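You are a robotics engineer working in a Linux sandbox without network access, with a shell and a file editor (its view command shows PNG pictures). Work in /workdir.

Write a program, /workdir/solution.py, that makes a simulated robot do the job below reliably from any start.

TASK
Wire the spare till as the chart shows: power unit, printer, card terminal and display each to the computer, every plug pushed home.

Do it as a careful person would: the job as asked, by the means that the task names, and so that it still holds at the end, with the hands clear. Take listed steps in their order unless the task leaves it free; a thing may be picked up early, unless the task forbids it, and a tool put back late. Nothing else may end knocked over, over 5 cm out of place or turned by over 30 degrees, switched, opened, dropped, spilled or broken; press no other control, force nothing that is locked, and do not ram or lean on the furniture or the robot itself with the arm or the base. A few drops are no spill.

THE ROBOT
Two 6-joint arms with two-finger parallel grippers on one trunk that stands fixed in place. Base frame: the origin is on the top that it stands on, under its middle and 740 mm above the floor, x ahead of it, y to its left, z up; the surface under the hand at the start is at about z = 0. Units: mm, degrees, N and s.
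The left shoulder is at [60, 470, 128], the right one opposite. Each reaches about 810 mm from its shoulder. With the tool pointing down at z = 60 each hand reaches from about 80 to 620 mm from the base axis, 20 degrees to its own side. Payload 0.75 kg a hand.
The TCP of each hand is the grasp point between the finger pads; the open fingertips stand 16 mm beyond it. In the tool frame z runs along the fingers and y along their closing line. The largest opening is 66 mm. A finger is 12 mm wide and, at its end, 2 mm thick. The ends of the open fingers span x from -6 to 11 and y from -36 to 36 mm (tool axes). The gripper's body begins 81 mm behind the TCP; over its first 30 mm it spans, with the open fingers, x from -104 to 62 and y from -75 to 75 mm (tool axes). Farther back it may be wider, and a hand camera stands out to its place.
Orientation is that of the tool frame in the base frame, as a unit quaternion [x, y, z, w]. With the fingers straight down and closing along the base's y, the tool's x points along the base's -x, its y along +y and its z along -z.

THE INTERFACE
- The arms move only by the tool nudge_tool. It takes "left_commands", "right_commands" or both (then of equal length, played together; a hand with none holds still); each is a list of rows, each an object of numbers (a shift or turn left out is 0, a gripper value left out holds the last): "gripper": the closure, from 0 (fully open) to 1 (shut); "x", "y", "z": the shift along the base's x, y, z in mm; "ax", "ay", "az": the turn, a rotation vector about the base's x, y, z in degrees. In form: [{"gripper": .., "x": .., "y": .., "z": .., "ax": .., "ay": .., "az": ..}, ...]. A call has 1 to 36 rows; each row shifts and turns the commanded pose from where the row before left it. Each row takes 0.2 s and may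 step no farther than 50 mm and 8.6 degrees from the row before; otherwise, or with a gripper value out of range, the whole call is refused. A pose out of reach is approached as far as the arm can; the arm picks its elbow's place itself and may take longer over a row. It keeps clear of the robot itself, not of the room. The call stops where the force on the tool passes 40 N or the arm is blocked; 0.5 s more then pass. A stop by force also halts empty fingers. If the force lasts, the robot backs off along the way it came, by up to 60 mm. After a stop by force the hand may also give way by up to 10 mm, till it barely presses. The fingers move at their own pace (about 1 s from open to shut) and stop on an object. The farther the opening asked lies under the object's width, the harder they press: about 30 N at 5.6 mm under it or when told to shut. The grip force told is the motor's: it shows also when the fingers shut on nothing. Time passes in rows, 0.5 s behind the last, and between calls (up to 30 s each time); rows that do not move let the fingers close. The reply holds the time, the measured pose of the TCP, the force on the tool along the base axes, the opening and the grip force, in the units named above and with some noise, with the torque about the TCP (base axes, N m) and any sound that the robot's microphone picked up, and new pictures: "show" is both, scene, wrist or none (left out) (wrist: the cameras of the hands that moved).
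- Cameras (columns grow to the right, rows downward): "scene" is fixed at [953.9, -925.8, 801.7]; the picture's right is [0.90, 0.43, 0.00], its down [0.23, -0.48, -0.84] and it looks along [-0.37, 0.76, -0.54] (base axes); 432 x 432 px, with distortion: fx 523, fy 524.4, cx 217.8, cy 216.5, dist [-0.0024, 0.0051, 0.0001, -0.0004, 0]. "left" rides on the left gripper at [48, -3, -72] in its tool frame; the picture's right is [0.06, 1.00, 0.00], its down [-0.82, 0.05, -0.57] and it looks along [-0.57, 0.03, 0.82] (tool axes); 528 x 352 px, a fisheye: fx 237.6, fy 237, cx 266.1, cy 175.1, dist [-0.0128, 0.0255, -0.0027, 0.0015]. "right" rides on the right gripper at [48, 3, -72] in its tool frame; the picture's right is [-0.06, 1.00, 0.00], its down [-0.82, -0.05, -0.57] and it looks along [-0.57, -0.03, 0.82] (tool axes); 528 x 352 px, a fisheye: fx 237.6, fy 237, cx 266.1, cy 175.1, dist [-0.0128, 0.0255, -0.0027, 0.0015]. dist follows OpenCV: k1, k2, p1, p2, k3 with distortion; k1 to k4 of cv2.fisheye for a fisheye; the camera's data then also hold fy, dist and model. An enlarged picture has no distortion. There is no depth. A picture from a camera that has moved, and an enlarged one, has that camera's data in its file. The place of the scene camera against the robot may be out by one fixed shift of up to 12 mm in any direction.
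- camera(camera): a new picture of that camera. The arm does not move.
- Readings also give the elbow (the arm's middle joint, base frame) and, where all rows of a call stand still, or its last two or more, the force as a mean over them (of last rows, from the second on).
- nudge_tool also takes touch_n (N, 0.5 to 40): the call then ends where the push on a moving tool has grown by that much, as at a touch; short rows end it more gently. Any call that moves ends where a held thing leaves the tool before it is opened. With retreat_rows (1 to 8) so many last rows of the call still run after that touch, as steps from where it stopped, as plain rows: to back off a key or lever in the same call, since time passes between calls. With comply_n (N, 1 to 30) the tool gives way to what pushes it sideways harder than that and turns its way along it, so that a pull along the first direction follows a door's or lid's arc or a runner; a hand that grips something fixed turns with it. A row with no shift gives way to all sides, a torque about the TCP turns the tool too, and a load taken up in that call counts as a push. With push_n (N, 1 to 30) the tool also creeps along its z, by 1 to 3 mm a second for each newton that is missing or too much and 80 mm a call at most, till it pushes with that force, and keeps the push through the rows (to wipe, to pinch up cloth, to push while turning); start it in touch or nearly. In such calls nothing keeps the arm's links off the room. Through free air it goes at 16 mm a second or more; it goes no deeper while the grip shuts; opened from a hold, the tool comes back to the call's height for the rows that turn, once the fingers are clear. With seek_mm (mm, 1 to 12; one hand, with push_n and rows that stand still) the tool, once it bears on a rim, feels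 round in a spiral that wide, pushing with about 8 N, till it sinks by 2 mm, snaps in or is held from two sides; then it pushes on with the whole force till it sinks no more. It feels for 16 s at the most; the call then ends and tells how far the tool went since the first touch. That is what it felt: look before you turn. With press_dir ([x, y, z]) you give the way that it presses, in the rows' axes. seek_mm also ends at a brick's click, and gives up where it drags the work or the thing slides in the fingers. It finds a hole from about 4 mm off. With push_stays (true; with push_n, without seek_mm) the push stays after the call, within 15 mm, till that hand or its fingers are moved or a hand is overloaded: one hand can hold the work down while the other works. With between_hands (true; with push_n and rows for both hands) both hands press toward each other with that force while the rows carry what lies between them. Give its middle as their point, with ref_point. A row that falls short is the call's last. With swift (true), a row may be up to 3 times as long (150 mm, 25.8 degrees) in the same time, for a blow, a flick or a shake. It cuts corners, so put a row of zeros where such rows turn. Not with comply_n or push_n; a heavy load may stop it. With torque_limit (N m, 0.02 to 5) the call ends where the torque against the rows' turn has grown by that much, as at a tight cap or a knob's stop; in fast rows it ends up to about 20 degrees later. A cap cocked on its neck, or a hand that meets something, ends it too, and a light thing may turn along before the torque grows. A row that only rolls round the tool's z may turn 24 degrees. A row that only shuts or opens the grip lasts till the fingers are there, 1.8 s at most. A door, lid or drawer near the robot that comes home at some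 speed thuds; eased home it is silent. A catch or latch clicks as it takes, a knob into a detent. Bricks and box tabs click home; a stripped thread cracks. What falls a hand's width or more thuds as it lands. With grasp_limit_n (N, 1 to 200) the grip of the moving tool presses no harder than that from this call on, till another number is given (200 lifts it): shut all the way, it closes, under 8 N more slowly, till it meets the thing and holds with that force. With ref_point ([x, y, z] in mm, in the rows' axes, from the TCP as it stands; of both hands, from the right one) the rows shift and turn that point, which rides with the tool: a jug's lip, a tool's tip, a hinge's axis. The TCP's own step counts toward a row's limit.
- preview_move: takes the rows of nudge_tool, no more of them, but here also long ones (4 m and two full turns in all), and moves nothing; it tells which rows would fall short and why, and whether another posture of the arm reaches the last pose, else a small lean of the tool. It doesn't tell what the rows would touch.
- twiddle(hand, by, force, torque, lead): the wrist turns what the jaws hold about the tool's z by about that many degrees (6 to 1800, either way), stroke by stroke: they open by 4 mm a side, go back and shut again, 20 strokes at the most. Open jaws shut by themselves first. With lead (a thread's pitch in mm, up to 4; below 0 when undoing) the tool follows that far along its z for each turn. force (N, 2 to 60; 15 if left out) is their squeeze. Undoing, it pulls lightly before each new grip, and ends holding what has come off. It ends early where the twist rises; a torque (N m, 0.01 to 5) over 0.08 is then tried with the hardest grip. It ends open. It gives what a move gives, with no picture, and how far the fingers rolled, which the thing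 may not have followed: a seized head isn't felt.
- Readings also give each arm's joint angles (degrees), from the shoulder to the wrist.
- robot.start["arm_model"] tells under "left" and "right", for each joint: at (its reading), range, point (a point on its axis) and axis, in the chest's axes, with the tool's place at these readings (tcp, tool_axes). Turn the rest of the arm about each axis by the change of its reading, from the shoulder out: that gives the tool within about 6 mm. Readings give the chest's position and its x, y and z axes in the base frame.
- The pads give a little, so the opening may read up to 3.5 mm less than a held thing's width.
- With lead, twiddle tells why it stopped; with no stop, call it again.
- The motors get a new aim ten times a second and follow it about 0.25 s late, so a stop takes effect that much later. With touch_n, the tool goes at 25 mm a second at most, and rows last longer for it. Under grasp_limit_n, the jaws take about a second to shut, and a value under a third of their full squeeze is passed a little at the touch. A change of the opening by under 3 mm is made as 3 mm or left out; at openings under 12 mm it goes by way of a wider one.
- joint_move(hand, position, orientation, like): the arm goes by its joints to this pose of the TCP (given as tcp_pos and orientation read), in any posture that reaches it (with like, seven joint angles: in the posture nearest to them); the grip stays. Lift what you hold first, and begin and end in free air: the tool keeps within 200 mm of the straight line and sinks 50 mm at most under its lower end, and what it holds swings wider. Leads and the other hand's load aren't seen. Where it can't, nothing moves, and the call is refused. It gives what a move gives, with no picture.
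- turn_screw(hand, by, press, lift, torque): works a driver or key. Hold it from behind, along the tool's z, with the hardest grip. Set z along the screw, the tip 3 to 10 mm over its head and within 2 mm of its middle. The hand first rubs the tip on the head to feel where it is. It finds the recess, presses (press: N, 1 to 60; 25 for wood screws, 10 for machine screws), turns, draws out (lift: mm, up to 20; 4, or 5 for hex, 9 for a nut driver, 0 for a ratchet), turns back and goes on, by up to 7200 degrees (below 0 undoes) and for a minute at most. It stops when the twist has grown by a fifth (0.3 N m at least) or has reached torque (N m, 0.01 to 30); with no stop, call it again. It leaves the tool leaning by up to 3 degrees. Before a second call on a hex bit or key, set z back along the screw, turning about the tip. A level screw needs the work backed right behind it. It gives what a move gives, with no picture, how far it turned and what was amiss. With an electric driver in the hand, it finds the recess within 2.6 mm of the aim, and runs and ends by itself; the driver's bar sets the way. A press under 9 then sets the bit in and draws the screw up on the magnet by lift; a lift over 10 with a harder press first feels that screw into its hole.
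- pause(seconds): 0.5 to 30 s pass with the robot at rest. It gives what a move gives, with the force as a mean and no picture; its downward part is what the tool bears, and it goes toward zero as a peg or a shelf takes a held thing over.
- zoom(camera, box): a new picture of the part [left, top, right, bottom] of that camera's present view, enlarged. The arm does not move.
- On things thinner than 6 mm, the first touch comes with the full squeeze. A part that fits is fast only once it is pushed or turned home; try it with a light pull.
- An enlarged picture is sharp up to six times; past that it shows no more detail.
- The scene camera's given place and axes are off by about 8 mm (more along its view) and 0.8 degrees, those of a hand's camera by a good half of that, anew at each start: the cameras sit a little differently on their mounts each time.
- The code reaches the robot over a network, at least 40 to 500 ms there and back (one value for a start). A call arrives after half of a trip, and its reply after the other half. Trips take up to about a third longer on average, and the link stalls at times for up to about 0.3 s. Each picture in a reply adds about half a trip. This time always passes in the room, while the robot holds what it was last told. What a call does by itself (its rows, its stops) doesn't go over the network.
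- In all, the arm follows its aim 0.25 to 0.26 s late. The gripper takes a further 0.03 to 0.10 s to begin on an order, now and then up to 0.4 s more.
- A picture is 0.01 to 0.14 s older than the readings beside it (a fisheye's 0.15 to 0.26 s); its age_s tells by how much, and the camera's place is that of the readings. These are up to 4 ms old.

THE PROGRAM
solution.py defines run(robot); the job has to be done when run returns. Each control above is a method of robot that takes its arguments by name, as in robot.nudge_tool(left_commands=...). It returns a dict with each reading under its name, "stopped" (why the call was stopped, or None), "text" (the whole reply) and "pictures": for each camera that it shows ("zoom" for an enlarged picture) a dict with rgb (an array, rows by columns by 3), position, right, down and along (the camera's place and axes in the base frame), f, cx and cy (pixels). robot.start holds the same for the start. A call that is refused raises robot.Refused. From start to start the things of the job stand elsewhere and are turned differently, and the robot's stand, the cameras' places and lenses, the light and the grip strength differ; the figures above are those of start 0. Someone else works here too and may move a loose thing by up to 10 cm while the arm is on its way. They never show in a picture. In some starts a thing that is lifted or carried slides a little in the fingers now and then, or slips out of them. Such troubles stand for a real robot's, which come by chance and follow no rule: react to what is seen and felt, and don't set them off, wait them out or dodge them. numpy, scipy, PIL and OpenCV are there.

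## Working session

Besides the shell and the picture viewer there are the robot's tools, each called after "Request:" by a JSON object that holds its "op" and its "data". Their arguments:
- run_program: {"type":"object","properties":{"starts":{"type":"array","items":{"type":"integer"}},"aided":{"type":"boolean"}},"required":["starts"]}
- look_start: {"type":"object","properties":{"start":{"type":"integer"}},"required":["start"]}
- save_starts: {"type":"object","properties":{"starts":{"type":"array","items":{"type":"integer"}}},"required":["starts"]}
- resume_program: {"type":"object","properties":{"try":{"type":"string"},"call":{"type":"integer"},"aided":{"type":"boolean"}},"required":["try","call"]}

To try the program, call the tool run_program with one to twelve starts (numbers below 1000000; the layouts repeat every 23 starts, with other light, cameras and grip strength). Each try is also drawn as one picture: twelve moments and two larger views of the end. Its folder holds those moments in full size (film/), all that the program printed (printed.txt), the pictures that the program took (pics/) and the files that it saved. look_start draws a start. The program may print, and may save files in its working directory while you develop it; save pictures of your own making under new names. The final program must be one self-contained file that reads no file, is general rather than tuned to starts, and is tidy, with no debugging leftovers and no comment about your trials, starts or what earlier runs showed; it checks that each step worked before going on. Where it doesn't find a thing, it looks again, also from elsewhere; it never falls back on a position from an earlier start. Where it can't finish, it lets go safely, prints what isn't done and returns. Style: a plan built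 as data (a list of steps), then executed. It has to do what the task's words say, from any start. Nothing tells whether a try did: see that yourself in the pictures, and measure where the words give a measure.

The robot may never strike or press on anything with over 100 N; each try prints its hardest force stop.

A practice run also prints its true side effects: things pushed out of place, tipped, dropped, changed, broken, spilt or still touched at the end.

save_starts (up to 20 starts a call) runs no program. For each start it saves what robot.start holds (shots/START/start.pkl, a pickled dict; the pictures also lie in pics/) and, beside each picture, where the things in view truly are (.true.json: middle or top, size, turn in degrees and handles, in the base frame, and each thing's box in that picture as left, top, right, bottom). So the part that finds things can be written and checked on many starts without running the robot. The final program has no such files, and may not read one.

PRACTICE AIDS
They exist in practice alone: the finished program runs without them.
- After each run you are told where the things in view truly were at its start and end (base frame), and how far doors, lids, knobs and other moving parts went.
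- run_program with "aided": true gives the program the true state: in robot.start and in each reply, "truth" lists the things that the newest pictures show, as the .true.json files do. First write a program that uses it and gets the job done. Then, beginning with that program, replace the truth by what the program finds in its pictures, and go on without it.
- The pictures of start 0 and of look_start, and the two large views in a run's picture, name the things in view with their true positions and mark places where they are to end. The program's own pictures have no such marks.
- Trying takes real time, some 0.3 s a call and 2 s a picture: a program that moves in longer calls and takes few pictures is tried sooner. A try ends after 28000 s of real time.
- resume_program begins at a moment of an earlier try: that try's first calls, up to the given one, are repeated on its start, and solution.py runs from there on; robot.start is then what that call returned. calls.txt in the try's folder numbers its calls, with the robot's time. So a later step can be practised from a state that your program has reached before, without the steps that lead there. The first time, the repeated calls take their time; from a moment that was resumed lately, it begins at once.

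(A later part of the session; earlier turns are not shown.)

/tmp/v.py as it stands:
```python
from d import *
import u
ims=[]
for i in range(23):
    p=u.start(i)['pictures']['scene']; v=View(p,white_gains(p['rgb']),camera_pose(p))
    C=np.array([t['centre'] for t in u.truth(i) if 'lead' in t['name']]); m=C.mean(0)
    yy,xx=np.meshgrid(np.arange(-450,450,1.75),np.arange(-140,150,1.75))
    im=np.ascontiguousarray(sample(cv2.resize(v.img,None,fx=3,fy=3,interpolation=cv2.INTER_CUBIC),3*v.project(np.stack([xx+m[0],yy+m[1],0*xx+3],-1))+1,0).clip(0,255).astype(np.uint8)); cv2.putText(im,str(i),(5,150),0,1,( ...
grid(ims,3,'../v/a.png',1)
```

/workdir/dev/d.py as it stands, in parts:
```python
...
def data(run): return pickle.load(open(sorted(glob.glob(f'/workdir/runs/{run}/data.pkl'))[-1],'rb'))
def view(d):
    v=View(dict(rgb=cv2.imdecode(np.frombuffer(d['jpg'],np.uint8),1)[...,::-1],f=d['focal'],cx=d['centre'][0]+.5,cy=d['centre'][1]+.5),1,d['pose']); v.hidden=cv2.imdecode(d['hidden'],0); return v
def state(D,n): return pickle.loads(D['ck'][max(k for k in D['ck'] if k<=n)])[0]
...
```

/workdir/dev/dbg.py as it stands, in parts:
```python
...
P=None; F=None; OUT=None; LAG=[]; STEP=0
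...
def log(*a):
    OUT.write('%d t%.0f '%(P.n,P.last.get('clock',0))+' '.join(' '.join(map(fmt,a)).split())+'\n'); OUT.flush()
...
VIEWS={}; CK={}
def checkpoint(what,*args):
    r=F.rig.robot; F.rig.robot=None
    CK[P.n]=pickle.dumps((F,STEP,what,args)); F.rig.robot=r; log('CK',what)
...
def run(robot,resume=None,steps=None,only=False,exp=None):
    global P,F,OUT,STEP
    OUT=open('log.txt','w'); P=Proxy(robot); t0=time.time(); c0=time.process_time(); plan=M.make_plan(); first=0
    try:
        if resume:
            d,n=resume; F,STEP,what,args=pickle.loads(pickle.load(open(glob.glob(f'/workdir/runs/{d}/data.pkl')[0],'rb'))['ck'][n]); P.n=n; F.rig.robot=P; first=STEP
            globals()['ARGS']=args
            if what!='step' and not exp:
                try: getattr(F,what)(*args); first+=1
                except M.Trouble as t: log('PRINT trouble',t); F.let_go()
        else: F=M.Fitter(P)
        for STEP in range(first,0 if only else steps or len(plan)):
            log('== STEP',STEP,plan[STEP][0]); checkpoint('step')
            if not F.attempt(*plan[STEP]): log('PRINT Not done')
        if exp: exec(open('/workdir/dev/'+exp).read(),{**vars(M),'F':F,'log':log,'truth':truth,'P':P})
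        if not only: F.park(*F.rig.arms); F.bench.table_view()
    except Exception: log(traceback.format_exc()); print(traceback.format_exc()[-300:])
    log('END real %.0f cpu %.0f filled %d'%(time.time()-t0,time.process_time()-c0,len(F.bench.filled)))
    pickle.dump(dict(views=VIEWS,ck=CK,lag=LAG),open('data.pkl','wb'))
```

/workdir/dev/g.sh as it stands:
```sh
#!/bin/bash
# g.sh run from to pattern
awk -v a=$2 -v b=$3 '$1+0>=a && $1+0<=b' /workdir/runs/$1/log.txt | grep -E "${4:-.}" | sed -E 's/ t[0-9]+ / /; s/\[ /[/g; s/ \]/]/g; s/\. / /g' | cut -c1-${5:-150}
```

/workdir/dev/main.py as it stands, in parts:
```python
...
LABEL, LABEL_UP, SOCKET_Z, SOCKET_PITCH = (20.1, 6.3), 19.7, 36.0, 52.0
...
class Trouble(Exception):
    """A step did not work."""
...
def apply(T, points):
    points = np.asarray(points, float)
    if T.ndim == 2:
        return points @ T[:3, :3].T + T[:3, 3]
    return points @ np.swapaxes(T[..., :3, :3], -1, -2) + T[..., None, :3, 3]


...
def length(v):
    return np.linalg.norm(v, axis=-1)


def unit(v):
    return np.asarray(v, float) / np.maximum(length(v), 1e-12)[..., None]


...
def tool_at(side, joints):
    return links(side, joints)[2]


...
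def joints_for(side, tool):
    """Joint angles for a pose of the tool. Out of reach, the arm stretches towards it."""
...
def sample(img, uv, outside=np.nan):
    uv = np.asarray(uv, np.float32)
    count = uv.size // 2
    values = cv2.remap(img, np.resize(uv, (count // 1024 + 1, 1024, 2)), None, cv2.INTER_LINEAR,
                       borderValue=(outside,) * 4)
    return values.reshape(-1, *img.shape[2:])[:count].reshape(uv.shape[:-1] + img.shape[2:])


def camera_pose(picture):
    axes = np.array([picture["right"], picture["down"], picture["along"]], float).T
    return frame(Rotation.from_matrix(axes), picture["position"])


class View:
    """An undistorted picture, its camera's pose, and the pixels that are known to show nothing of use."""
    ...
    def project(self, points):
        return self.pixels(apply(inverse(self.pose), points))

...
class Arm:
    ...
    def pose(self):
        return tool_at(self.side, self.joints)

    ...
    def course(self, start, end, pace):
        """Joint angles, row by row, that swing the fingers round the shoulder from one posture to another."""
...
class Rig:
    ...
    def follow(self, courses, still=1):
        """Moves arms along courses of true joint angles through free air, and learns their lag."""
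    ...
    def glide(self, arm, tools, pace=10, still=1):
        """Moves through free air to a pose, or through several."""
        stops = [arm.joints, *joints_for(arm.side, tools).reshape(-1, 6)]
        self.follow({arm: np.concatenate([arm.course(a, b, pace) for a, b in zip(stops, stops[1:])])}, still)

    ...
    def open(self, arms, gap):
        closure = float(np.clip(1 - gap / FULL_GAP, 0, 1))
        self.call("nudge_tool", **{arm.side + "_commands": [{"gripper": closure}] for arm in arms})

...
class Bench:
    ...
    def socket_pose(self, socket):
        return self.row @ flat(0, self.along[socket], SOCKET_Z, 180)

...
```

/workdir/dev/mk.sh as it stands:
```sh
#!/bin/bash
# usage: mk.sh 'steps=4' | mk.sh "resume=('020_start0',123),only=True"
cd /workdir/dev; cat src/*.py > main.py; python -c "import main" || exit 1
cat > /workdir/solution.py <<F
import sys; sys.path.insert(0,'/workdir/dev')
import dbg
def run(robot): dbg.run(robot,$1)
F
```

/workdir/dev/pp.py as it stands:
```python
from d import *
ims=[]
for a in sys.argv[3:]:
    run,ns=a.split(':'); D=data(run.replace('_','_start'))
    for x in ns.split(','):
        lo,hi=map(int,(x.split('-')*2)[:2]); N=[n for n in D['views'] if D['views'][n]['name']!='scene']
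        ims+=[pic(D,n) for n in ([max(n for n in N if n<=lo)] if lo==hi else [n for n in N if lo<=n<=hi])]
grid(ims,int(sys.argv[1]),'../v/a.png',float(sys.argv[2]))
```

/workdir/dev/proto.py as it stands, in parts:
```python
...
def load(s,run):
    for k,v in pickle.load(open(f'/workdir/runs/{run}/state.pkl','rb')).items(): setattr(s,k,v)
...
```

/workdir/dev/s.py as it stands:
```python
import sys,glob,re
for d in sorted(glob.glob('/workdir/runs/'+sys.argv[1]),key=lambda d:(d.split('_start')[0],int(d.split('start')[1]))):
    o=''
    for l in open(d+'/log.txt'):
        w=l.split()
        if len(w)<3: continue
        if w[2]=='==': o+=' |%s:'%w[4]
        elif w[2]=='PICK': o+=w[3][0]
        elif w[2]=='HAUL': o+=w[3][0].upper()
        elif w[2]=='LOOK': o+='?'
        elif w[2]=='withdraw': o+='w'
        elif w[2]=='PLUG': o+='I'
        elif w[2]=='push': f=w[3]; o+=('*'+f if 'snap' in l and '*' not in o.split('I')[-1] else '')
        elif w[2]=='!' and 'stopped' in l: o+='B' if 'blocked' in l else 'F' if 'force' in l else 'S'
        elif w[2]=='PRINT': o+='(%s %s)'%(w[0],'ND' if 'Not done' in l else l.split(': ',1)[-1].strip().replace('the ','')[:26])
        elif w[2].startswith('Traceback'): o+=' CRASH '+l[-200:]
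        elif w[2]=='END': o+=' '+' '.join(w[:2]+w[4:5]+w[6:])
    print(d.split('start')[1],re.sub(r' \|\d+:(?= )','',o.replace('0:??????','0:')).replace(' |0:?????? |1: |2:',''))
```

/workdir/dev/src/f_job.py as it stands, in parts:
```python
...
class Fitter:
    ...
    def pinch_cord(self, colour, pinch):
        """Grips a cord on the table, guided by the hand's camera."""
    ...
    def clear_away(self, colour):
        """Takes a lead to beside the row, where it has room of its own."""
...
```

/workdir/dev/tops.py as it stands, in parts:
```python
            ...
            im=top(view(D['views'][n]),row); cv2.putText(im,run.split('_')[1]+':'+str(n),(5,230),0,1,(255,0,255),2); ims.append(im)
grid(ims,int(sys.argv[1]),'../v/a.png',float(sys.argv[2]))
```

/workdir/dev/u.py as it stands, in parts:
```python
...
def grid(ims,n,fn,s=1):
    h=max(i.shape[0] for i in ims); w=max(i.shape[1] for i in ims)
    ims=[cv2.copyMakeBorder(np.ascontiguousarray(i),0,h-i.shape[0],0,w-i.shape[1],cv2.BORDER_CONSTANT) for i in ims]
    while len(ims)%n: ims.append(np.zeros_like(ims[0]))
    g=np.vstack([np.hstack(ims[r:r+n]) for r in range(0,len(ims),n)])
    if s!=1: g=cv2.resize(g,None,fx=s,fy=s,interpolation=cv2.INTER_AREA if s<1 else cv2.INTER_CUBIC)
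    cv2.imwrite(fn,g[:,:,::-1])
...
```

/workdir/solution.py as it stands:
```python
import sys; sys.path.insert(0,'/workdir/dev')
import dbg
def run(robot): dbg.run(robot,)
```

View /workdir/v/a.png

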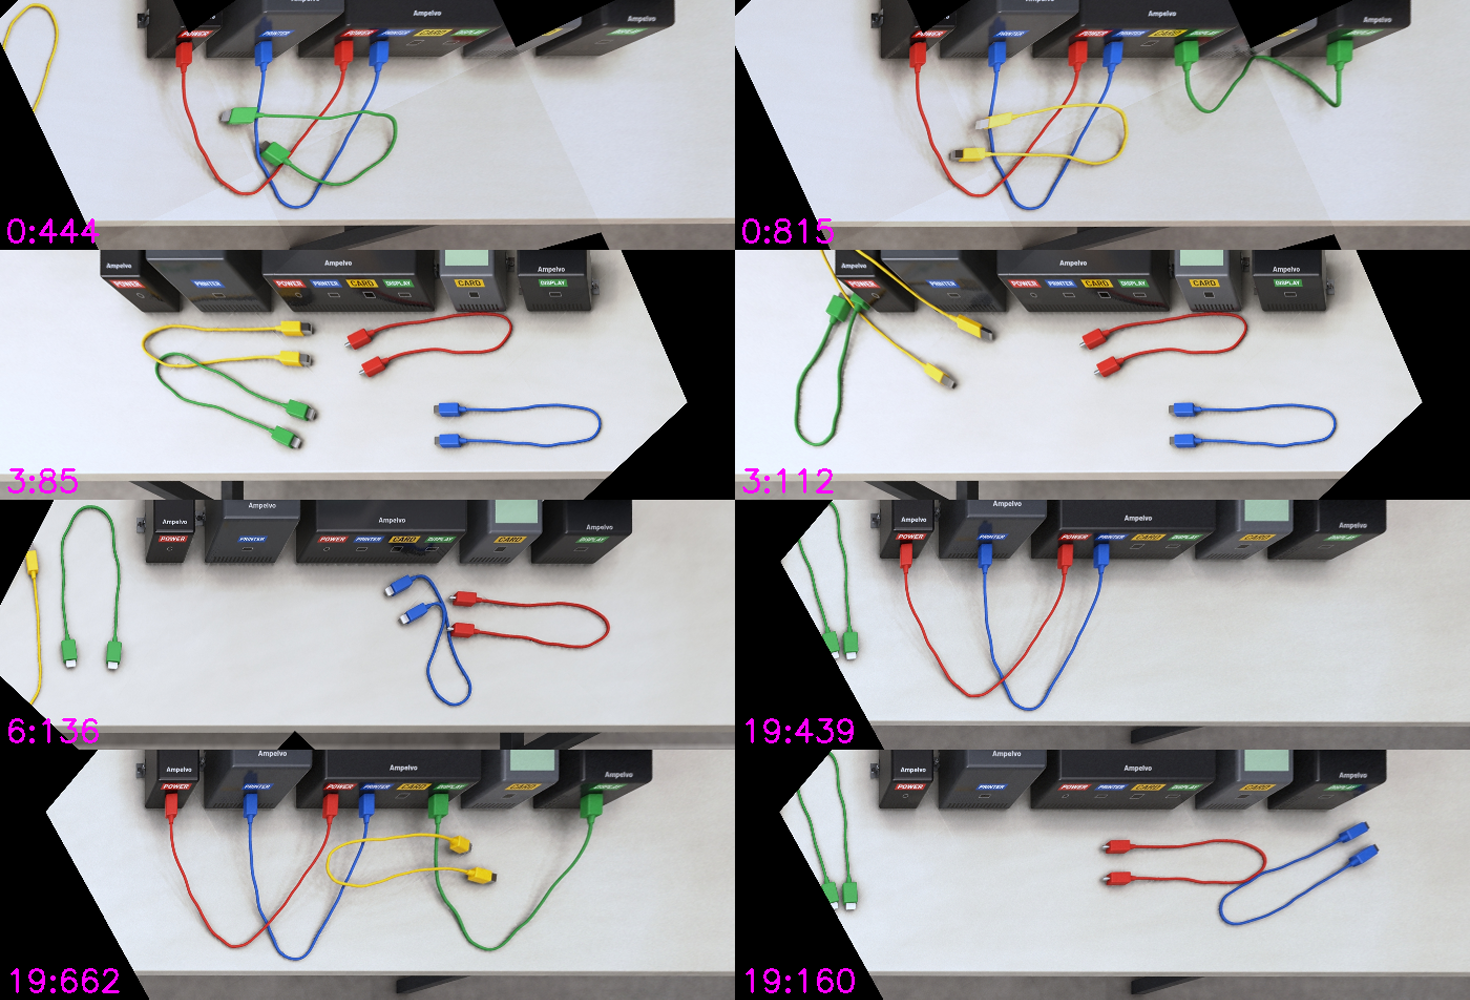

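```bash
cd /workdir/dev && python - < /tmp/v.py && echo ok
```

```text
ok
```

View /workdir/v/a.png

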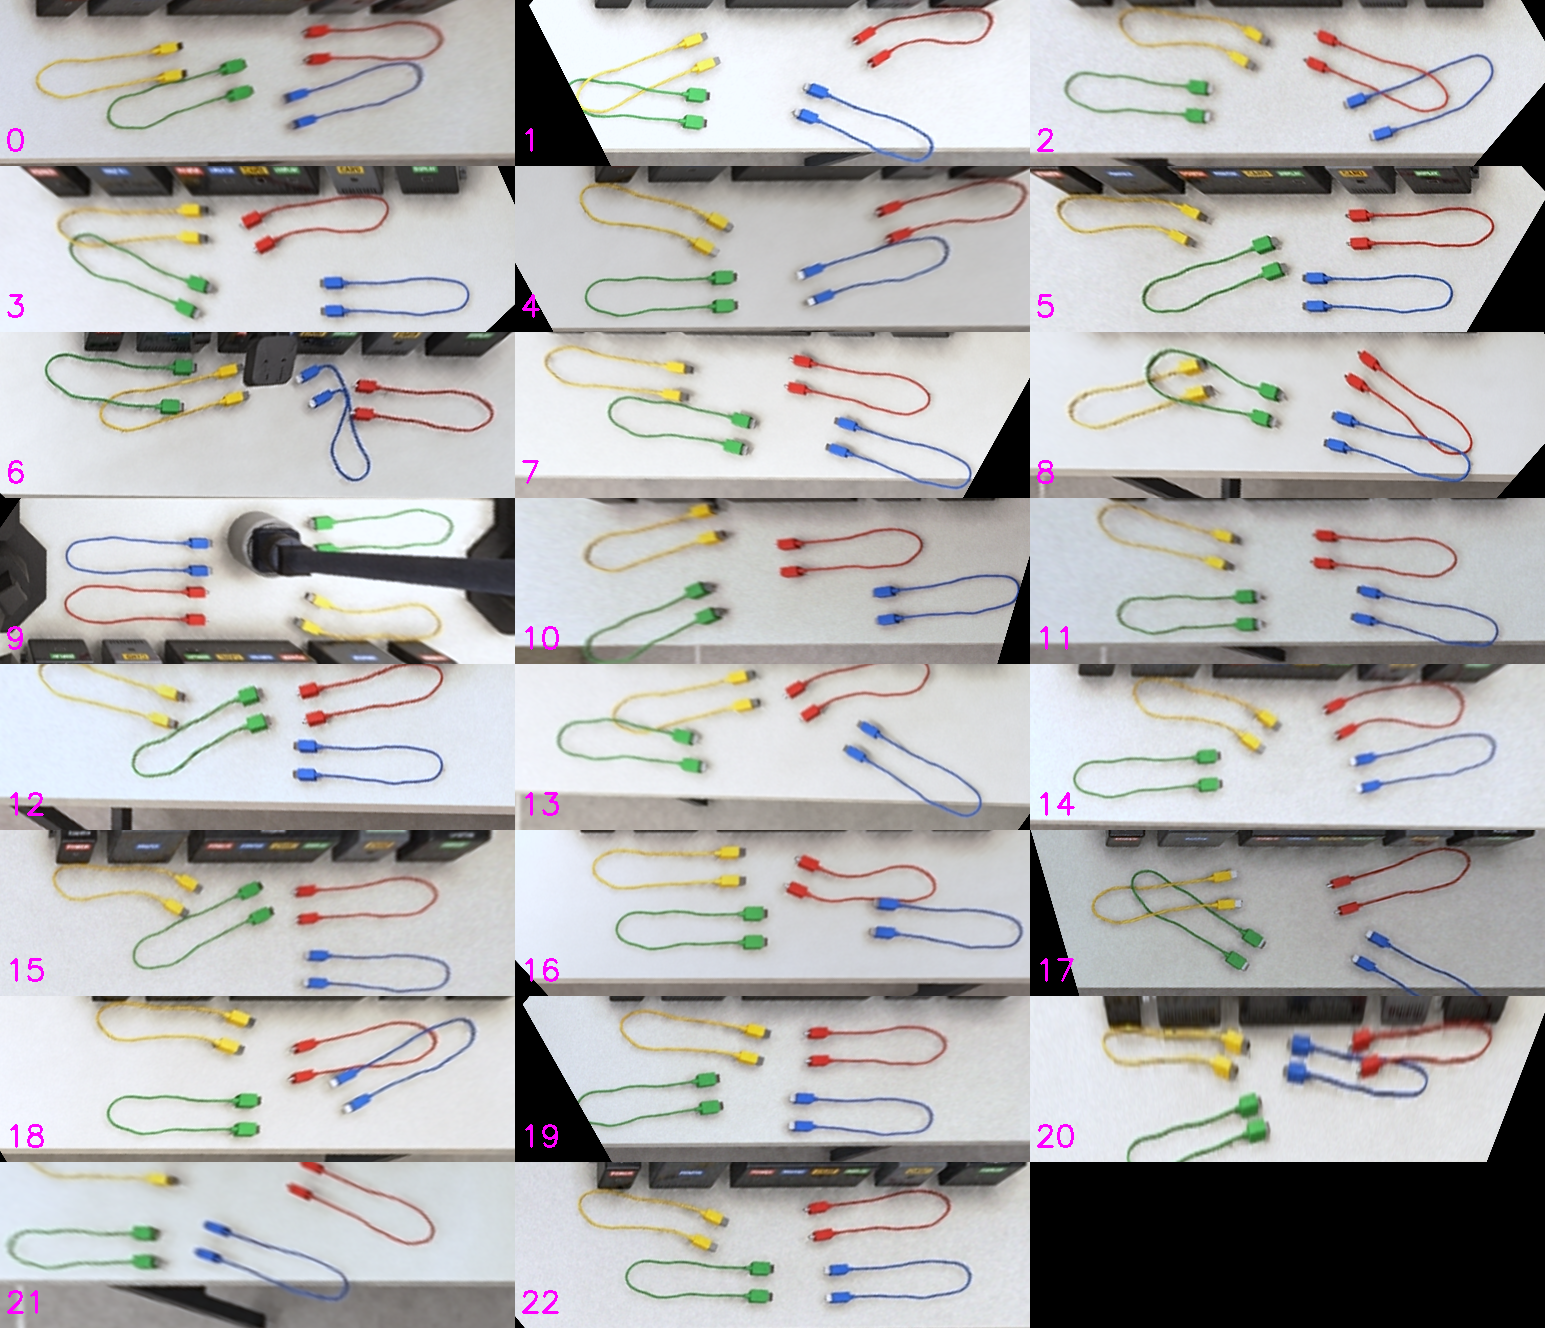

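```bash
cd /workdir/runs && ls -d */data.pkl | sed 's#/data.pkl##' | tr '\n' ' '; echo; ls | grep -E '_start(1|2|8|13|17|18|20|9)$' | tr '\n' ' '
```

```text
020_start0 022_start0 022_start16 022_start19 022_start2 022_start3 022_start7 023_start19 024_start19 025_start0 025_start19 025_start3 025_start6 
003_start1 004_start20 005_start13 005_start9 007_start20 008_start20 019_start13 022_start2 
```

```bash
cd /workdir/dev && ./mk.sh 'steps=3'
```

```text
(no output)
```

Request:
{"op": "run_program", "data": {"starts": [1,8,9,13,17,18,20], "aided": true}}

```text
start 1: the program ran to its end; ended at 103 s after 82 calls; force stops 0; side effects: none; picture: runs/026_start1/film.png
truly, at the start (base frame, mm): red lead middle [459.0, 217.0, 3.0]; red plug middle [515.0, 109.0, 6.0], turned -147.0 degrees; red plug middle [475.0, 82.0, 6.0], turned -147.0 degrees; blue lead middle [642.0, 111.0, 3.0]; blue plug middle [617.0, -18.0, 6.0], turned 158.0 degrees; blue plug middle [572.0, -1.0, 6.0], turned 158.0 degrees; yellow lead middle [554.0, -330.0, 4.0]; yellow plug middle [526.0, -197.0, 6.0], turned 20.0 degrees; yellow plug middle [483.0, -219.0, 6.0], turned 20.0 degrees; green lead middle [586.0, -346.0, 3.0]; green plug middle [626.0, -220.0, 6.0], turned -7.0 degrees; green plug middle [579.0, -215.0, 6.0], turned -5.0 degrees; wiring chart middle [150.0, 80.0, 210.0], turned 92.0 degrees
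truly, at the end (base frame, mm): red lead middle [459.0, 217.0, 3.0]; red plug middle [515.0, 109.0, 6.0], turned -147.0 degrees; red plug middle [475.0, 82.0, 6.0], turned -147.0 degrees; blue lead middle [642.0, 111.0, 3.0]; blue plug middle [617.0, -18.0, 6.0], turned 158.0 degrees; blue plug middle [572.0, -1.0, 6.0], turned 158.0 degrees; yellow lead middle [554.0, -330.0, 4.0]; yellow plug middle [526.0, -197.0, 6.0], turned 20.0 degrees; yellow plug middle [483.0, -219.0, 6.0], turned 20.0 degrees; green lead middle [586.0, -346.0, 3.0]; green plug middle [626.0, -220.0, 6.0], turned -7.0 degrees; green plug middle [579.0, -215.0, 6.0], turned -5.0 degrees

start 8: the program ran to its end; ended at 119 s after 81 calls; force stops 0; side effects: none; picture: runs/026_start8/film.png
truly, at the start (base frame, mm): red lead middle [572.0, 209.0, 3.0]; red plug middle [518.0, 92.0, 6.0], turned 151.0 degrees; red plug middle [479.0, 113.0, 6.0], turned 144.0 degrees; blue lead middle [639.0, 193.0, 4.0]; blue plug middle [629.0, 61.0, 6.0], turned 167.0 degrees; blue plug middle [582.0, 74.0, 6.0], turned 164.0 degrees; yellow lead middle [553.0, -314.0, 3.0]; yellow plug middle [541.0, -181.0, 6.0], turned 16.0 degrees; yellow plug middle [495.0, -194.0, 6.0], turned 16.0 degrees; green lead middle [519.0, -186.0, 4.0]; green plug middle [583.0, -71.0, 6.0], turned -16.0 degrees; green plug middle [537.0, -58.0, 6.0], turned -16.0 degrees; wiring chart middle [135.0, -19.0, 210.0], turned 88.0 degrees
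truly, at the end (base frame, mm): red lead middle [572.0, 209.0, 3.0]; red plug middle [518.0, 92.0, 6.0], turned 151.0 degrees; red plug middle [479.0, 113.0, 6.0], turned 144.0 degrees; blue lead middle [639.0, 193.0, 4.0]; blue plug middle [629.0, 61.0, 6.0], turned 167.0 degrees; blue plug middle [582.0, 74.0, 6.0], turned 164.0 degrees; yellow lead middle [553.0, -314.0, 3.0]; yellow plug middle [541.0, -181.0, 6.0], turned 16.0 degrees; yellow plug middle [495.0, -194.0, 6.0], turned 16.0 degrees; green lead middle [519.0, -186.0, 4.0]; green plug middle [583.0, -71.0, 6.0], turned -16.0 degrees; green plug middle [537.0, -58.0, 6.0], turned -16.0 degrees

start 9: the program ran to its end; ended at 61 s after 67 calls; force stops 0; side effects: none; picture: runs/026_start9/film.png
truly, at the start (base frame, mm): red lead middle [115.0, -237.0, 3.0]; red plug middle [91.0, -107.0, 6.0], turned 0.0 degrees; red plug middle [139.0, -107.0, 6.0], turned 0.0 degrees; blue lead middle [29.0, -233.0, 3.0]; blue plug middle [5.0, -104.0, 6.0], turned 0.0 degrees; blue plug middle [53.0, -104.0, 6.0], turned 0.0 degrees; yellow lead middle [146.0, 227.0, 3.0]; yellow plug middle [105.0, 108.0, 6.0], turned 157.0 degrees; yellow plug middle [150.0, 89.0, 6.0], turned 157.0 degrees; green lead middle [-17.0, 244.0, 3.0]; green plug middle [-31.0, 113.0, 6.0], turned -175.0 degrees; green plug middle [17.0, 117.0, 6.0], turned -175.0 degrees; wiring chart middle [472.0, 43.0, 210.0], turned -88.0 degrees
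truly, at the end (base frame, mm): red lead middle [115.0, -237.0, 3.0]; red plug middle [91.0, -107.0, 6.0], turned 0.0 degrees; red plug middle [139.0, -107.0, 6.0], turned 0.0 degrees; blue lead middle [29.0, -233.0, 3.0]; blue plug middle [5.0, -104.0, 6.0], turned 0.0 degrees; blue plug middle [53.0, -104.0, 6.0], turned 0.0 degrees; yellow lead middle [146.0, 227.0, 3.0]; yellow plug middle [105.0, 108.0, 6.0], turned 157.0 degrees; yellow plug middle [150.0, 89.0, 6.0], turned 157.0 degrees; green lead middle [-17.0, 244.0, 3.0]; green plug middle [-31.0, 113.0, 6.0], turned -175.0 degrees; green plug middle [17.0, 117.0, 6.0], turned -175.0 degrees

start 13: the program ran to its end; ended at 129 s after 79 calls; force stops 0; side effects: none; picture: runs/026_start13/film.png
truly, at the start (base frame, mm): red lead middle [464.0, 74.0, 3.0]; red plug middle [526.0, -32.0, 6.0], turned -146.0 degrees; red plug middle [487.0, -59.0, 6.0], turned -146.0 degrees; blue lead middle [636.0, 173.0, 3.0]; blue plug middle [595.0, 48.0, 6.0], turned 152.0 degrees; blue plug middle [553.0, 71.0, 6.0], turned 152.0 degrees; yellow lead middle [522.0, -279.0, 3.0]; yellow plug middle [516.0, -146.0, 6.0], turned 13.0 degrees; yellow plug middle [468.0, -155.0, 6.0], turned 14.0 degrees; green lead middle [584.0, -371.0, 4.0]; green plug middle [621.0, -235.0, 6.0], turned -7.0 degrees; green plug middle [573.0, -250.0, 6.0], turned -12.0 degrees; wiring chart middle [150.0, -180.0, 210.0], turned 96.0 degrees
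truly, at the end (base frame, mm): red lead middle [464.0, 74.0, 3.0]; red plug middle [526.0, -32.0, 6.0], turned -146.0 degrees; red plug middle [487.0, -59.0, 6.0], turned -146.0 degrees; blue lead middle [636.0, 173.0, 3.0]; blue plug middle [595.0, 48.0, 6.0], turned 152.0 degrees; blue plug middle [553.0, 71.0, 6.0], turned 152.0 degrees; yellow lead middle [522.0, -279.0, 3.0]; yellow plug middle [516.0, -146.0, 6.0], turned 13.0 degrees; yellow plug middle [468.0, -155.0, 6.0], turned 14.0 degrees; green lead middle [584.0, -371.0, 4.0]; green plug middle [621.0, -235.0, 6.0], turned -7.0 degrees; green plug middle [573.0, -250.0, 6.0], turned -12.0 degrees

start 17: the program ran to its end; ended at 105 s after 82 calls; force stops 0; side effects: none; picture: runs/026_start17/film.png
truly, at the start (base frame, mm): red lead middle [474.0, 147.0, 3.0]; red plug middle [533.0, 29.0, 6.0], turned -164.0 degrees; red plug middle [487.0, 16.0, 6.0], turned -164.0 degrees; blue lead middle [671.0, 183.0, -1.0]; blue plug middle [629.0, 58.0, 6.0], turned 151.0 degrees; blue plug middle [587.0, 81.0, 6.0], turned 151.0 degrees; yellow lead middle [519.0, -315.0, 4.0]; yellow plug middle [526.0, -181.0, 6.0], turned 3.0 degrees; yellow plug middle [477.0, -188.0, 6.0], turned 10.0 degrees; green lead middle [532.0, -260.0, 3.0]; green plug middle [622.0, -165.0, 6.0], turned -34.0 degrees; green plug middle [583.0, -137.0, 6.0], turned -33.0 degrees; wiring chart middle [184.0, 61.0, 210.0], turned 75.0 degrees
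truly, at the end (base frame, mm): red lead middle [474.0, 147.0, 3.0]; red plug middle [533.0, 29.0, 6.0], turned -164.0 degrees; red plug middle [487.0, 16.0, 6.0], turned -164.0 degrees; blue lead middle [671.0, 183.0, -1.0]; blue plug middle [629.0, 58.0, 6.0], turned 151.0 degrees; blue plug middle [587.0, 81.0, 6.0], turned 151.0 degrees; yellow lead middle [519.0, -315.0, 4.0]; yellow plug middle [526.0, -181.0, 6.0], turned 3.0 degrees; yellow plug middle [477.0, -188.0, 6.0], turned 10.0 degrees; green lead middle [532.0, -260.0, 3.0]; green plug middle [622.0, -165.0, 6.0], turned -34.0 degrees; green plug middle [583.0, -137.0, 6.0], turned -33.0 degrees

start 18: the program ran to its end; ended at 112 s after 84 calls; force stops 0; side effects: none; picture: runs/026_start18/film.png
truly, at the start (base frame, mm): red lead middle [502.0, 93.0, 3.0]; red plug middle [552.0, -36.0, 6.0], turned -169.0 degrees; red plug middle [501.0, -33.0, 6.0], turned -165.0 degrees; blue lead middle [514.0, 161.0, 4.0]; blue plug middle [596.0, 58.0, 6.0], turned -150.0 degrees; blue plug middle [554.0, 34.0, 6.0], turned -151.0 degrees; yellow lead middle [458.0, -282.0, 3.0]; yellow plug middle [501.0, -161.0, 6.0], turned -20.0 degrees; yellow plug middle [456.0, -145.0, 6.0], turned -20.0 degrees; green lead middle [614.0, -260.0, 3.0]; green plug middle [640.0, -130.0, 6.0], turned -1.0 degrees; green plug middle [592.0, -129.0, 6.0], turned -1.0 degrees; wiring chart middle [146.0, -140.0, 210.0], turned 94.0 degrees
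truly, at the end (base frame, mm): red lead middle [502.0, 93.0, 3.0]; red plug middle [552.0, -36.0, 6.0], turned -169.0 degrees; red plug middle [501.0, -33.0, 6.0], turned -165.0 degrees; blue lead middle [514.0, 161.0, 4.0]; blue plug middle [596.0, 58.0, 6.0], turned -150.0 degrees; blue plug middle [554.0, 34.0, 6.0], turned -151.0 degrees; yellow lead middle [458.0, -282.0, 3.0]; yellow plug middle [501.0, -161.0, 6.0], turned -20.0 degrees; yellow plug middle [456.0, -145.0, 6.0], turned -20.0 degrees; green lead middle [614.0, -260.0, 3.0]; green plug middle [640.0, -130.0, 6.0], turned -1.0 degrees; green plug middle [592.0, -129.0, 6.0], turned -1.0 degrees

start 20: the program ran to its end; ended at 89 s after 63 calls; force stops 0; side effects: none; picture: runs/026_start20/film.png
truly, at the start (base frame, mm): red lead middle [462.0, 139.0, 3.0]; red plug middle [508.0, 20.0, 6.0], turned -162.0 degrees; red plug middle [463.0, 5.0, 6.0], turned -162.0 degrees; blue lead middle [515.0, 24.0, 3.0]; blue plug middle [518.0, -108.0, 6.0], turned 171.0 degrees; blue plug middle [470.0, -100.0, 6.0], turned 171.0 degrees; yellow lead middle [458.0, -353.0, 3.0]; yellow plug middle [507.0, -236.0, 6.0], turned -25.0 degrees; yellow plug middle [463.0, -215.0, 6.0], turned -25.0 degrees; green lead middle [635.0, -311.0, 3.0]; green plug middle [621.0, -180.0, 6.0], turned 16.0 degrees; green plug middle [575.0, -193.0, 6.0], turned 16.0 degrees; wiring chart middle [83.0, -176.0, 210.0], turned 39.0 degrees
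truly, at the end (base frame, mm): red lead middle [462.0, 139.0, 3.0]; red plug middle [508.0, 20.0, 6.0], turned -162.0 degrees; red plug middle [463.0, 5.0, 6.0], turned -162.0 degrees; blue lead middle [515.0, 24.0, 3.0]; blue plug middle [518.0, -108.0, 6.0], turned 171.0 degrees; blue plug middle [470.0, -100.0, 6.0], turned 171.0 degrees; yellow lead middle [458.0, -353.0, 3.0]; yellow plug middle [507.0, -236.0, 6.0], turned -25.0 degrees; yellow plug middle [463.0, -215.0, 6.0], turned -25.0 degrees; green lead middle [635.0, -311.0, 3.0]; green plug middle [621.0, -180.0, 6.0], turned 16.0 degrees; green plug middle [575.0, -193.0, 6.0], turned 16.0 degrees
```

```bash
cd /workdir/dev && python s.py '026*'; for r in 1 8 9 13 17 18 20; do grep ' cal ' ../runs/026_start$r/log.txt | tail -1 | sed 's/.*\] \[\(.*\] \[\)/\1/'; done; python - <<'E'
from d import *
ims=[]
for run,x,y in (('026_start1',570,-370),('022_start2',560,240),('025_start3',490,-390),('025_start6',450,-300),('026_start8',520,-240),('026_start8',620,250),('026_start13',555,-320),('026_start17',510,-300),('026_start18',505,130),('026_start20',500,50)):
    D=data(run); N=[n for n,d in D['views'].items() if d['name']=='scene' and cv2.imdecode(d['hidden'],0).mean()<.8 and n<95]; v=view(D['views'][N[-1]])
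    yy,xx=np.meshgrid(np.arange(-90,90,.6),np.arange(-70,70,.6))
    im=np.ascontiguousarray(sample(v.img,v.project(np.stack([xx+x,yy+y,0*xx+3],-1)),0).clip(0,255).astype(np.uint8)); cv2.putText(im,run[9:],(5,30),0,1,(255,0,255),2); ims.append(im)
grid(ims,5,'../v/a.png',1)
E
```

```text
1  82 t102 97 7 filled 0
8  81 t115 107 8 filled 0
9  67 t58 63 7 filled 0
13  79 t123 109 8 filled 0
17  82 t103 97 7 filled 0
18  84 t109 101 7 filled 0
20  63 t83 78 7 filled 0
423.6 -48.5 -0.1] [-308.8 -194. 177.6 297. ]
432.2 -52.7 -0. ] [-308.1 -194.2 180.1 300.2]
175.6 -48.9 179.8] [-309.3 -196.1 179.8 299.2]
422.7 -51.9 0. ] [-310.4 -194.7 180. 300.2]
423.8 -44.9 0.3] [-309.2 -194.6 182.5 303.3]
430.2 -68.2 1. ] [-310.7 -195.9 197.6 314.5]
431. -96.9 -0.2] [-309.9 -194.5 179.7 299.4]
```

View /workdir/v/a.png

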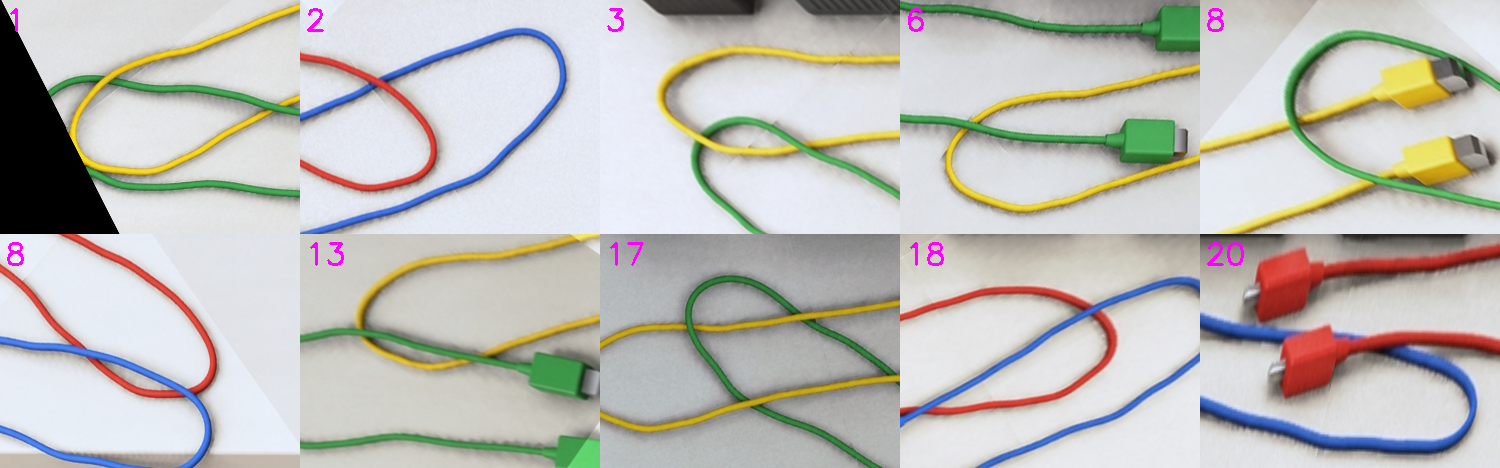

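```bash
cd /workdir/dev && ./g.sh 025_start3 80 100 'CK|HAUL'; cat > x1.py <<'E'
b=F.bench; rig=F.rig
def shot(p):
    uv=View(rig.scene,1,rig.scene_pose).project(np.array(p,float)); u,v=np.clip(uv,75,357).astype(int).tolist(); P.zoom(camera='scene',box=[u-75,v-75,u+75,v+75])
def haul(c,h):
    arm=h.pinch.arm; log('H',h.pinch.spot,h.lay); F.pinch_cord(c,h.pinch); T=lambda:[*arm.pose[:2,3],100]
    shot(T())
    for t in h.pinch.lift[1:]: rig.glide(arm,t,18,2); shot(T())
    C=arm.course(arm.joints,joints_for(arm.side,h.laying[0]),20)
    for part in np.array_split(C,3): rig.follow({arm:part}); shot(T())
    raise Trouble('x')
F.haul=haul
try: F.clear_away('green')
except Trouble: pass
del F.haul
E
sed -i 's/^def checkpoint(what,\*args):/def checkpoint(what,*args):\n    if "haul" in vars(F): return/' dbg.py; ./g.sh 025_start3 60 84 'CK|STEP'
```

```text
85 CK step
85 HAUL right green 0.85 0.42 [523.2 -422.2] [49.8 -90 0.] to [387 -528 180.] True
98 CK step
75 == STEP 2 find the other devices
75 CK step
75 == STEP 3 clear the green lead away
75 CK step
```

```bash
cd /workdir/dev && ./mk.sh "resume=('025_start3',75),only=True,exp='x1.py'"
```

```text
(no output)
```

Request:
{"op": "resume_program", "data": {"try": "025_start3", "call": 75, "aided": true}}

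```text
start 3: the program ran to its end; ended at 132 s after 33 calls; force stops 0; side effects: spare green lead is still touched; picture: runs/027_start3/film.png
truly, at the start (base frame, mm): red lead middle [459.0, 30.0, 3.0]; red plug middle [511.0, -83.0, 6.0], turned -153.0 degrees; red plug middle [468.0, -105.0, 6.0], turned -153.0 degrees; blue lead middle [600.0, 164.0, 3.0]; blue plug middle [626.0, 34.0, 6.0], turned -179.0 degrees; blue plug middle [578.0, 33.0, 6.0], turned -179.0 degrees; yellow lead middle [475.0, -337.0, 4.0]; yellow plug middle [499.0, -207.0, 6.0], turned -5.0 degrees; yellow plug middle [452.0, -205.0, 6.0], turned 0.0 degrees; green lead middle [545.0, -327.0, 4.0]; green plug middle [619.0, -219.0, 6.0], turned -26.0 degrees; green plug middle [578.0, -198.0, 6.0], turned -19.0 degrees; wiring chart middle [173.0, -184.0, 210.0], turned 77.0 degrees
truly, at the end (base frame, mm): red lead middle [459.0, 30.0, 3.0]; red plug middle [511.0, -83.0, 6.0], turned -153.0 degrees; red plug middle [468.0, -105.0, 6.0], turned -153.0 degrees; blue lead middle [600.0, 164.0, 3.0]; blue plug middle [626.0, 34.0, 6.0], turned -179.0 degrees; blue plug middle [578.0, 33.0, 6.0], turned -179.0 degrees; yellow lead middle [393.0, -415.0, 46.0]; yellow plug middle [489.0, -372.0, 9.0], turned -37.0 degrees; yellow plug middle [456.0, -281.0, 16.0], turned -65.0 degrees; green lead middle [344.0, -517.0, 215.0]; green plug middle [290.0, -516.0, 105.0], turned 140.0 degrees; green plug middle [372.0, -490.0, 73.0], turned 137.0 degrees
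```

```bash
cd /workdir/dev && cat > z.py <<'E'
"""z.py RUN cols scale n : last n scene zooms taken by an experiment"""
import sys,glob,json,cv2
from u import grid
F=[f for f in sorted(glob.glob(f'/workdir/runs/{sys.argv[1]}/pics/*zoom*.png')) if 1000<json.load(open(f[:-4]+'.json'))['f']<1800 and json.load(open(f[:-4]+'.json'))['position'][2]>600]
grid([cv2.imread(f)[...,::-1] for f in F[-int(sys.argv[4]):]],int(sys.argv[2]),'../v/a.png',float(sys.argv[3]))
E
ls ../runs/027_start3/pics | tail -4; python z.py '027*' 4 .85 8
```

```text
126_zoom.json
126_zoom.png
128_zoom.json
128_zoom.png
```

View /workdir/v/a.png

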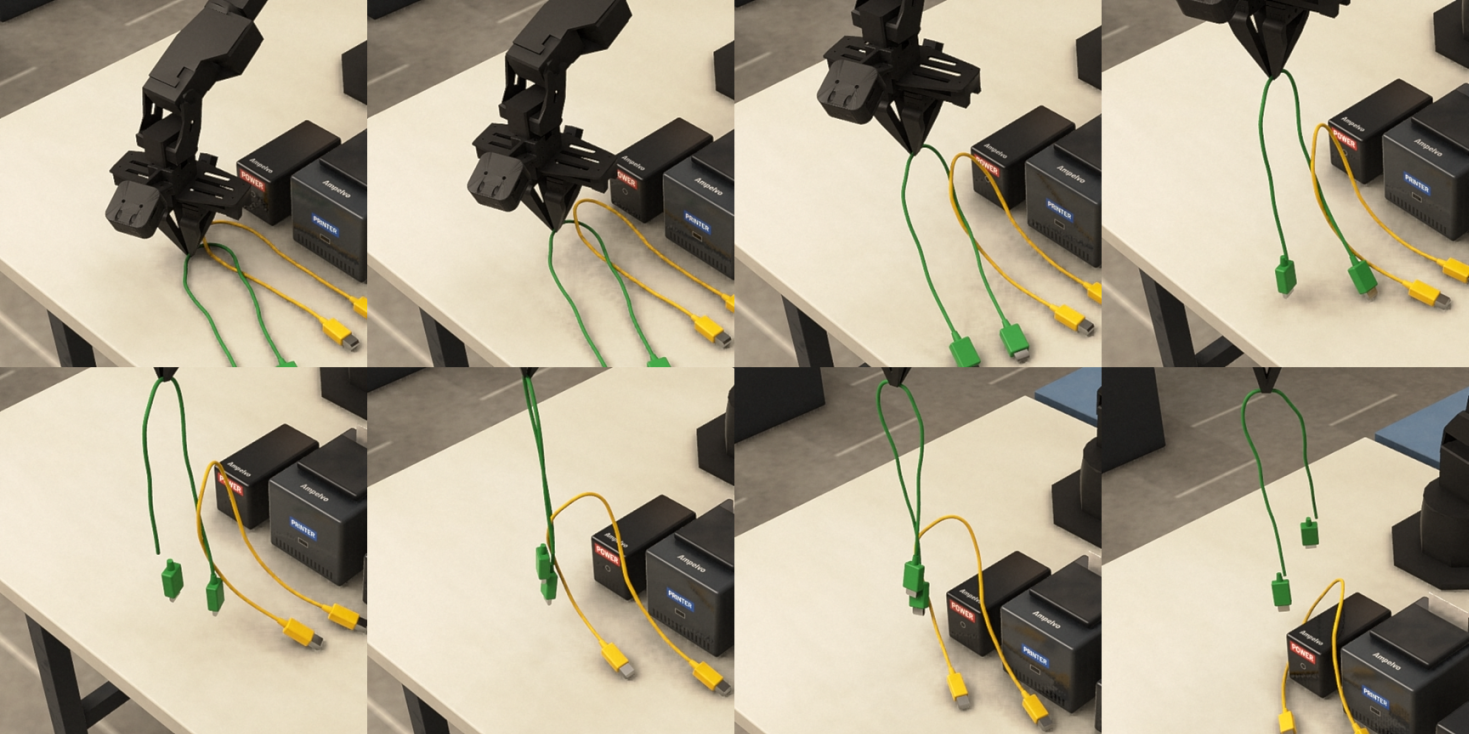

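```bash
cd /workdir/dev && python pp.py 5 0.62 025_0:449,820 025_3:764,1389 025_19:165; ./g.sh 026_start18 0 60 ' cal |LOOK' 200
```

```text
17 cal 8 [0.1 4 14.6 -0.6 -0.1 0.2 0 0 0 0 0 0 0 0 0 0 0 0.] [404.1 -31.1 -0.4] [-314.3 -197.5 182.4 304.]
17 LOOK [405.7 218.9 50.]
20 cal 10 [2.6 9.5 9.1 -0.9 0 0.1 -0.1 0.3 0.3 -0.7 -0.2 1.9 0 0 0 0 0 0.] [420.7 -45.9 -0.6] [-311 -195.4 181 298.9]
20 cal 10 [2.6 9.5 9.1 -0.9 0 0.1 -0.1 0.3 0.3 -0.7 -0.2 1.9 0 0 0 0 0 0.] [420.7 -45.9 -0.6] [-311 -195.4 181 298.9]
20 LOOK [421.4 14.1 50.]
23 cal 11 [3 11.1 8 -1 -0 0 -0.4 0.5 0.4 -1 -0.3 1.1 0 0 0 0 0 0.] [422.3 -48.7 -0.5] [-310.8 -195.2 180.8 298.9]
23 cal 14 [0.9 14.2 -4.5 -0.9 -0.2 -0.3 -0.7 0.8 0.6 -2.2 -0.1 1.6 0 0 0 0 0 0.] [418.5 -57.1 -0.] [-313.1 -196.7 184.2 301.5]
23 LOOK [548.5 -27.3 0.]
33 cal 15 [0 13.7 -5.1 -0.9 -0.3 -0.2 -0.6 0.6 0.5 -2 0.5 1.9 0 0 0 0 0 0.] [415.7 -56.8 -0.] [-313.5 -197 184.5 302.]
33 cal 21 [-2.9 30.8 -16.6 -0.8 -0 -0.5 0 0.2 0.1 -1.8 -0.9 2 0 0 0 0 0 0.] [428.2 -73.4 0.9] [-314.2 -197.6 199.3 316.]
33 LOOK [431.9 -323.4 50.]
38 cal 22 [-2.4 29.8 -13.4 -0.8 -0 -0.5 0 0.2 0.1 -1.8 -0.8 2.1 -0.4 0 -0 -2 -0.3 -0.4] [427.8 -72.1 0.8] [-313.5 -197.2 198.6 315.3]
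38 cal 22 [-2.4 29.8 -13.4 -0.8 -0 -0.5 0 0.2 0.1 -1.8 -0.8 2.1 -0.4 0 -0 -2 -0.3 -0.4] [427.8 -72.1 0.8] [-313.5 -197.2 198.6 315.3]
38 LOOK [428.7 -132.1 50.]
41 cal 23 [-1.7 30 -11.3 -0.8 -0 -0.5 0.1 0.2 0.1 -1.8 -0.8 2.1 -0.3 0.1 -0 -1.5 -0.5 -0.7] [428.7 -71.8 0.9] [-312.7 -197.2 198.7 315.4]
41 cal 24 [-2.2 29.4 -11.9 -0.8 -0 -0.4 0 0.2 0.1 -1.7 -0.8 2.1 -0.3 0.1 -0 -0.8 -0.9 -3.] [427.8 -72 0.8] [-312.7 -197 198.6 315.3]
41 LOOK [558.2 -100.2 0.]
51 cal 25 [-0.7 28.3 -8.1 -0.9 -0.1 -0.4 0.1 0.2 0 -1.7 -0.7 2.2 -0.4 0.4 0.5 -0.5 -1.1 -2.] [428.4 -71.1 0.9] [-311 -196.5 198.4 315.2]
51 cal 28 [-1.1 25.7 -1.5 -0.9 0.1 -0.7 0.3 0.3 -0 -1.7 -0.7 2.2 -0.3 0.6 0.3 0 -1.3 -1.7] [430.2 -68.2 1.] [-310.7 -195.9 197.6 314.5]
```

View /workdir/v/a.png

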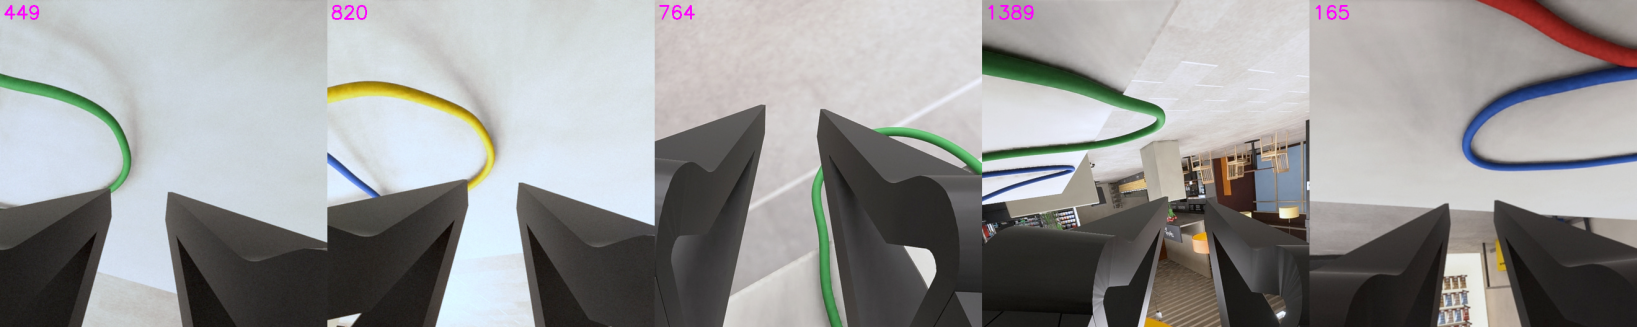

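```bash
cd /workdir/dev && python - <<'E'
from d import *
D=data('026_start18'); F=state(D,1e9); b=F.bench; sp=F.rig.scene_pose
print(sp[:3,3],camera_pose(F.rig.scene)[:3,3])
for s in b.sightings:
    cam=sp if s.arm is None else tool_at(s.arm.side,s.reading+s.arm.offsets)@s.arm.mount
    p=apply(cam,s.local)
    if isinstance(s.mark,Socket): q=apply(b.socket_pose(s.mark),[0,0,LABEL_UP]); n=s.mark.colour+s.mark.device[:4]
    else: r=sp[:3,:3]@s.mark; q=sp[:3,3]+r*(6-sp[2,3])/r[2]; n='ray'
    d=unit(p-cam[:3,3]); print(s.arm and s.arm.side,n,p.round(),q.round(),'%.1f'%length(np.cross(q-p,d)),'%.0f'%length(s.local))
E
```

```text
[1032.84 -918.02  942.42] [1024.8 -902.6  961.4]
None redcomp [ 409. -116.   20.] [ 431. -146.   56.] 1.4 1373
None redpowe [ 411. -359.   22.] [ 435. -379.   56.] 1.5 1244
None bluecomp [409. -62.  19.] [431. -94.  56.] 2.1 1405
None blueprin [ 410. -238.   21.] [ 433. -264.   56.] 0.0 1303
None yellowcomp [408.  -6.  18.] [430. -42.  56.] 2.5 1441
None yellowcard [406. 156.  17.] [427. 129.  56.] 12.0 1550
None greencomp [407.  48.  18.] [429.  10.  56.] 3.4 1476
None greendisp [405. 283.  16.] [425. 246.  56.] 9.5 1641
left yellowcard [433. 145.  67.] [427. 129.  56.] 1.9 274
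left greendisp [430. 252.  62.] [425. 246.  56.] 1.0 206
left yellowcard [432. 134.  62.] [427. 129.  56.] 0.8 203
left ray [497. -48.  -3.] [498. -29.   6.] 4.0 344
left ray [ 498. -163.    5.] [ 499. -161.    6.] 0.4 438
left ray [ 455. -140.    9.] [ 452. -145.    6.] 1.5 424
left yellowcard [427. 130.  57.] [427. 129.  56.] 1.0 171
left ray [499. -44.  -3.] [498. -29.   6.] 2.6 305
left ray [551. -42.  -0.] [550. -32.   6.] 0.9 303
left ray [554.  23.  -6.] [550.  41.   6.] 5.4 260
left ray [ 498. -165.    2.] [ 499. -161.    6.] 2.0 404
left ray [ 454. -145.    5.] [ 452. -145.    6.] 2.1 391
left ray [ 590. -131.    2.] [ 592. -127.    6.] 3.5 381
right redpowe [ 433. -377.   55.] [ 435. -379.   56.] 1.6 264
right blueprin [ 434. -267.   59.] [ 433. -264.   56.] 2.0 302
right ray [ 500. -162.    6.] [ 499. -161.    6.] 1.6 396
right redpowe [ 437. -379.   58.] [ 435. -379.   56.] 1.7 189
right ray [ 501. -162.    1.] [ 499. -161.    6.] 5.2 385
right ray [ 640. -127.    6.] [ 641. -129.    6.] 1.5 432
right ray [ 593. -124.    3.] [ 592. -127.    6.] 1.3 425
```

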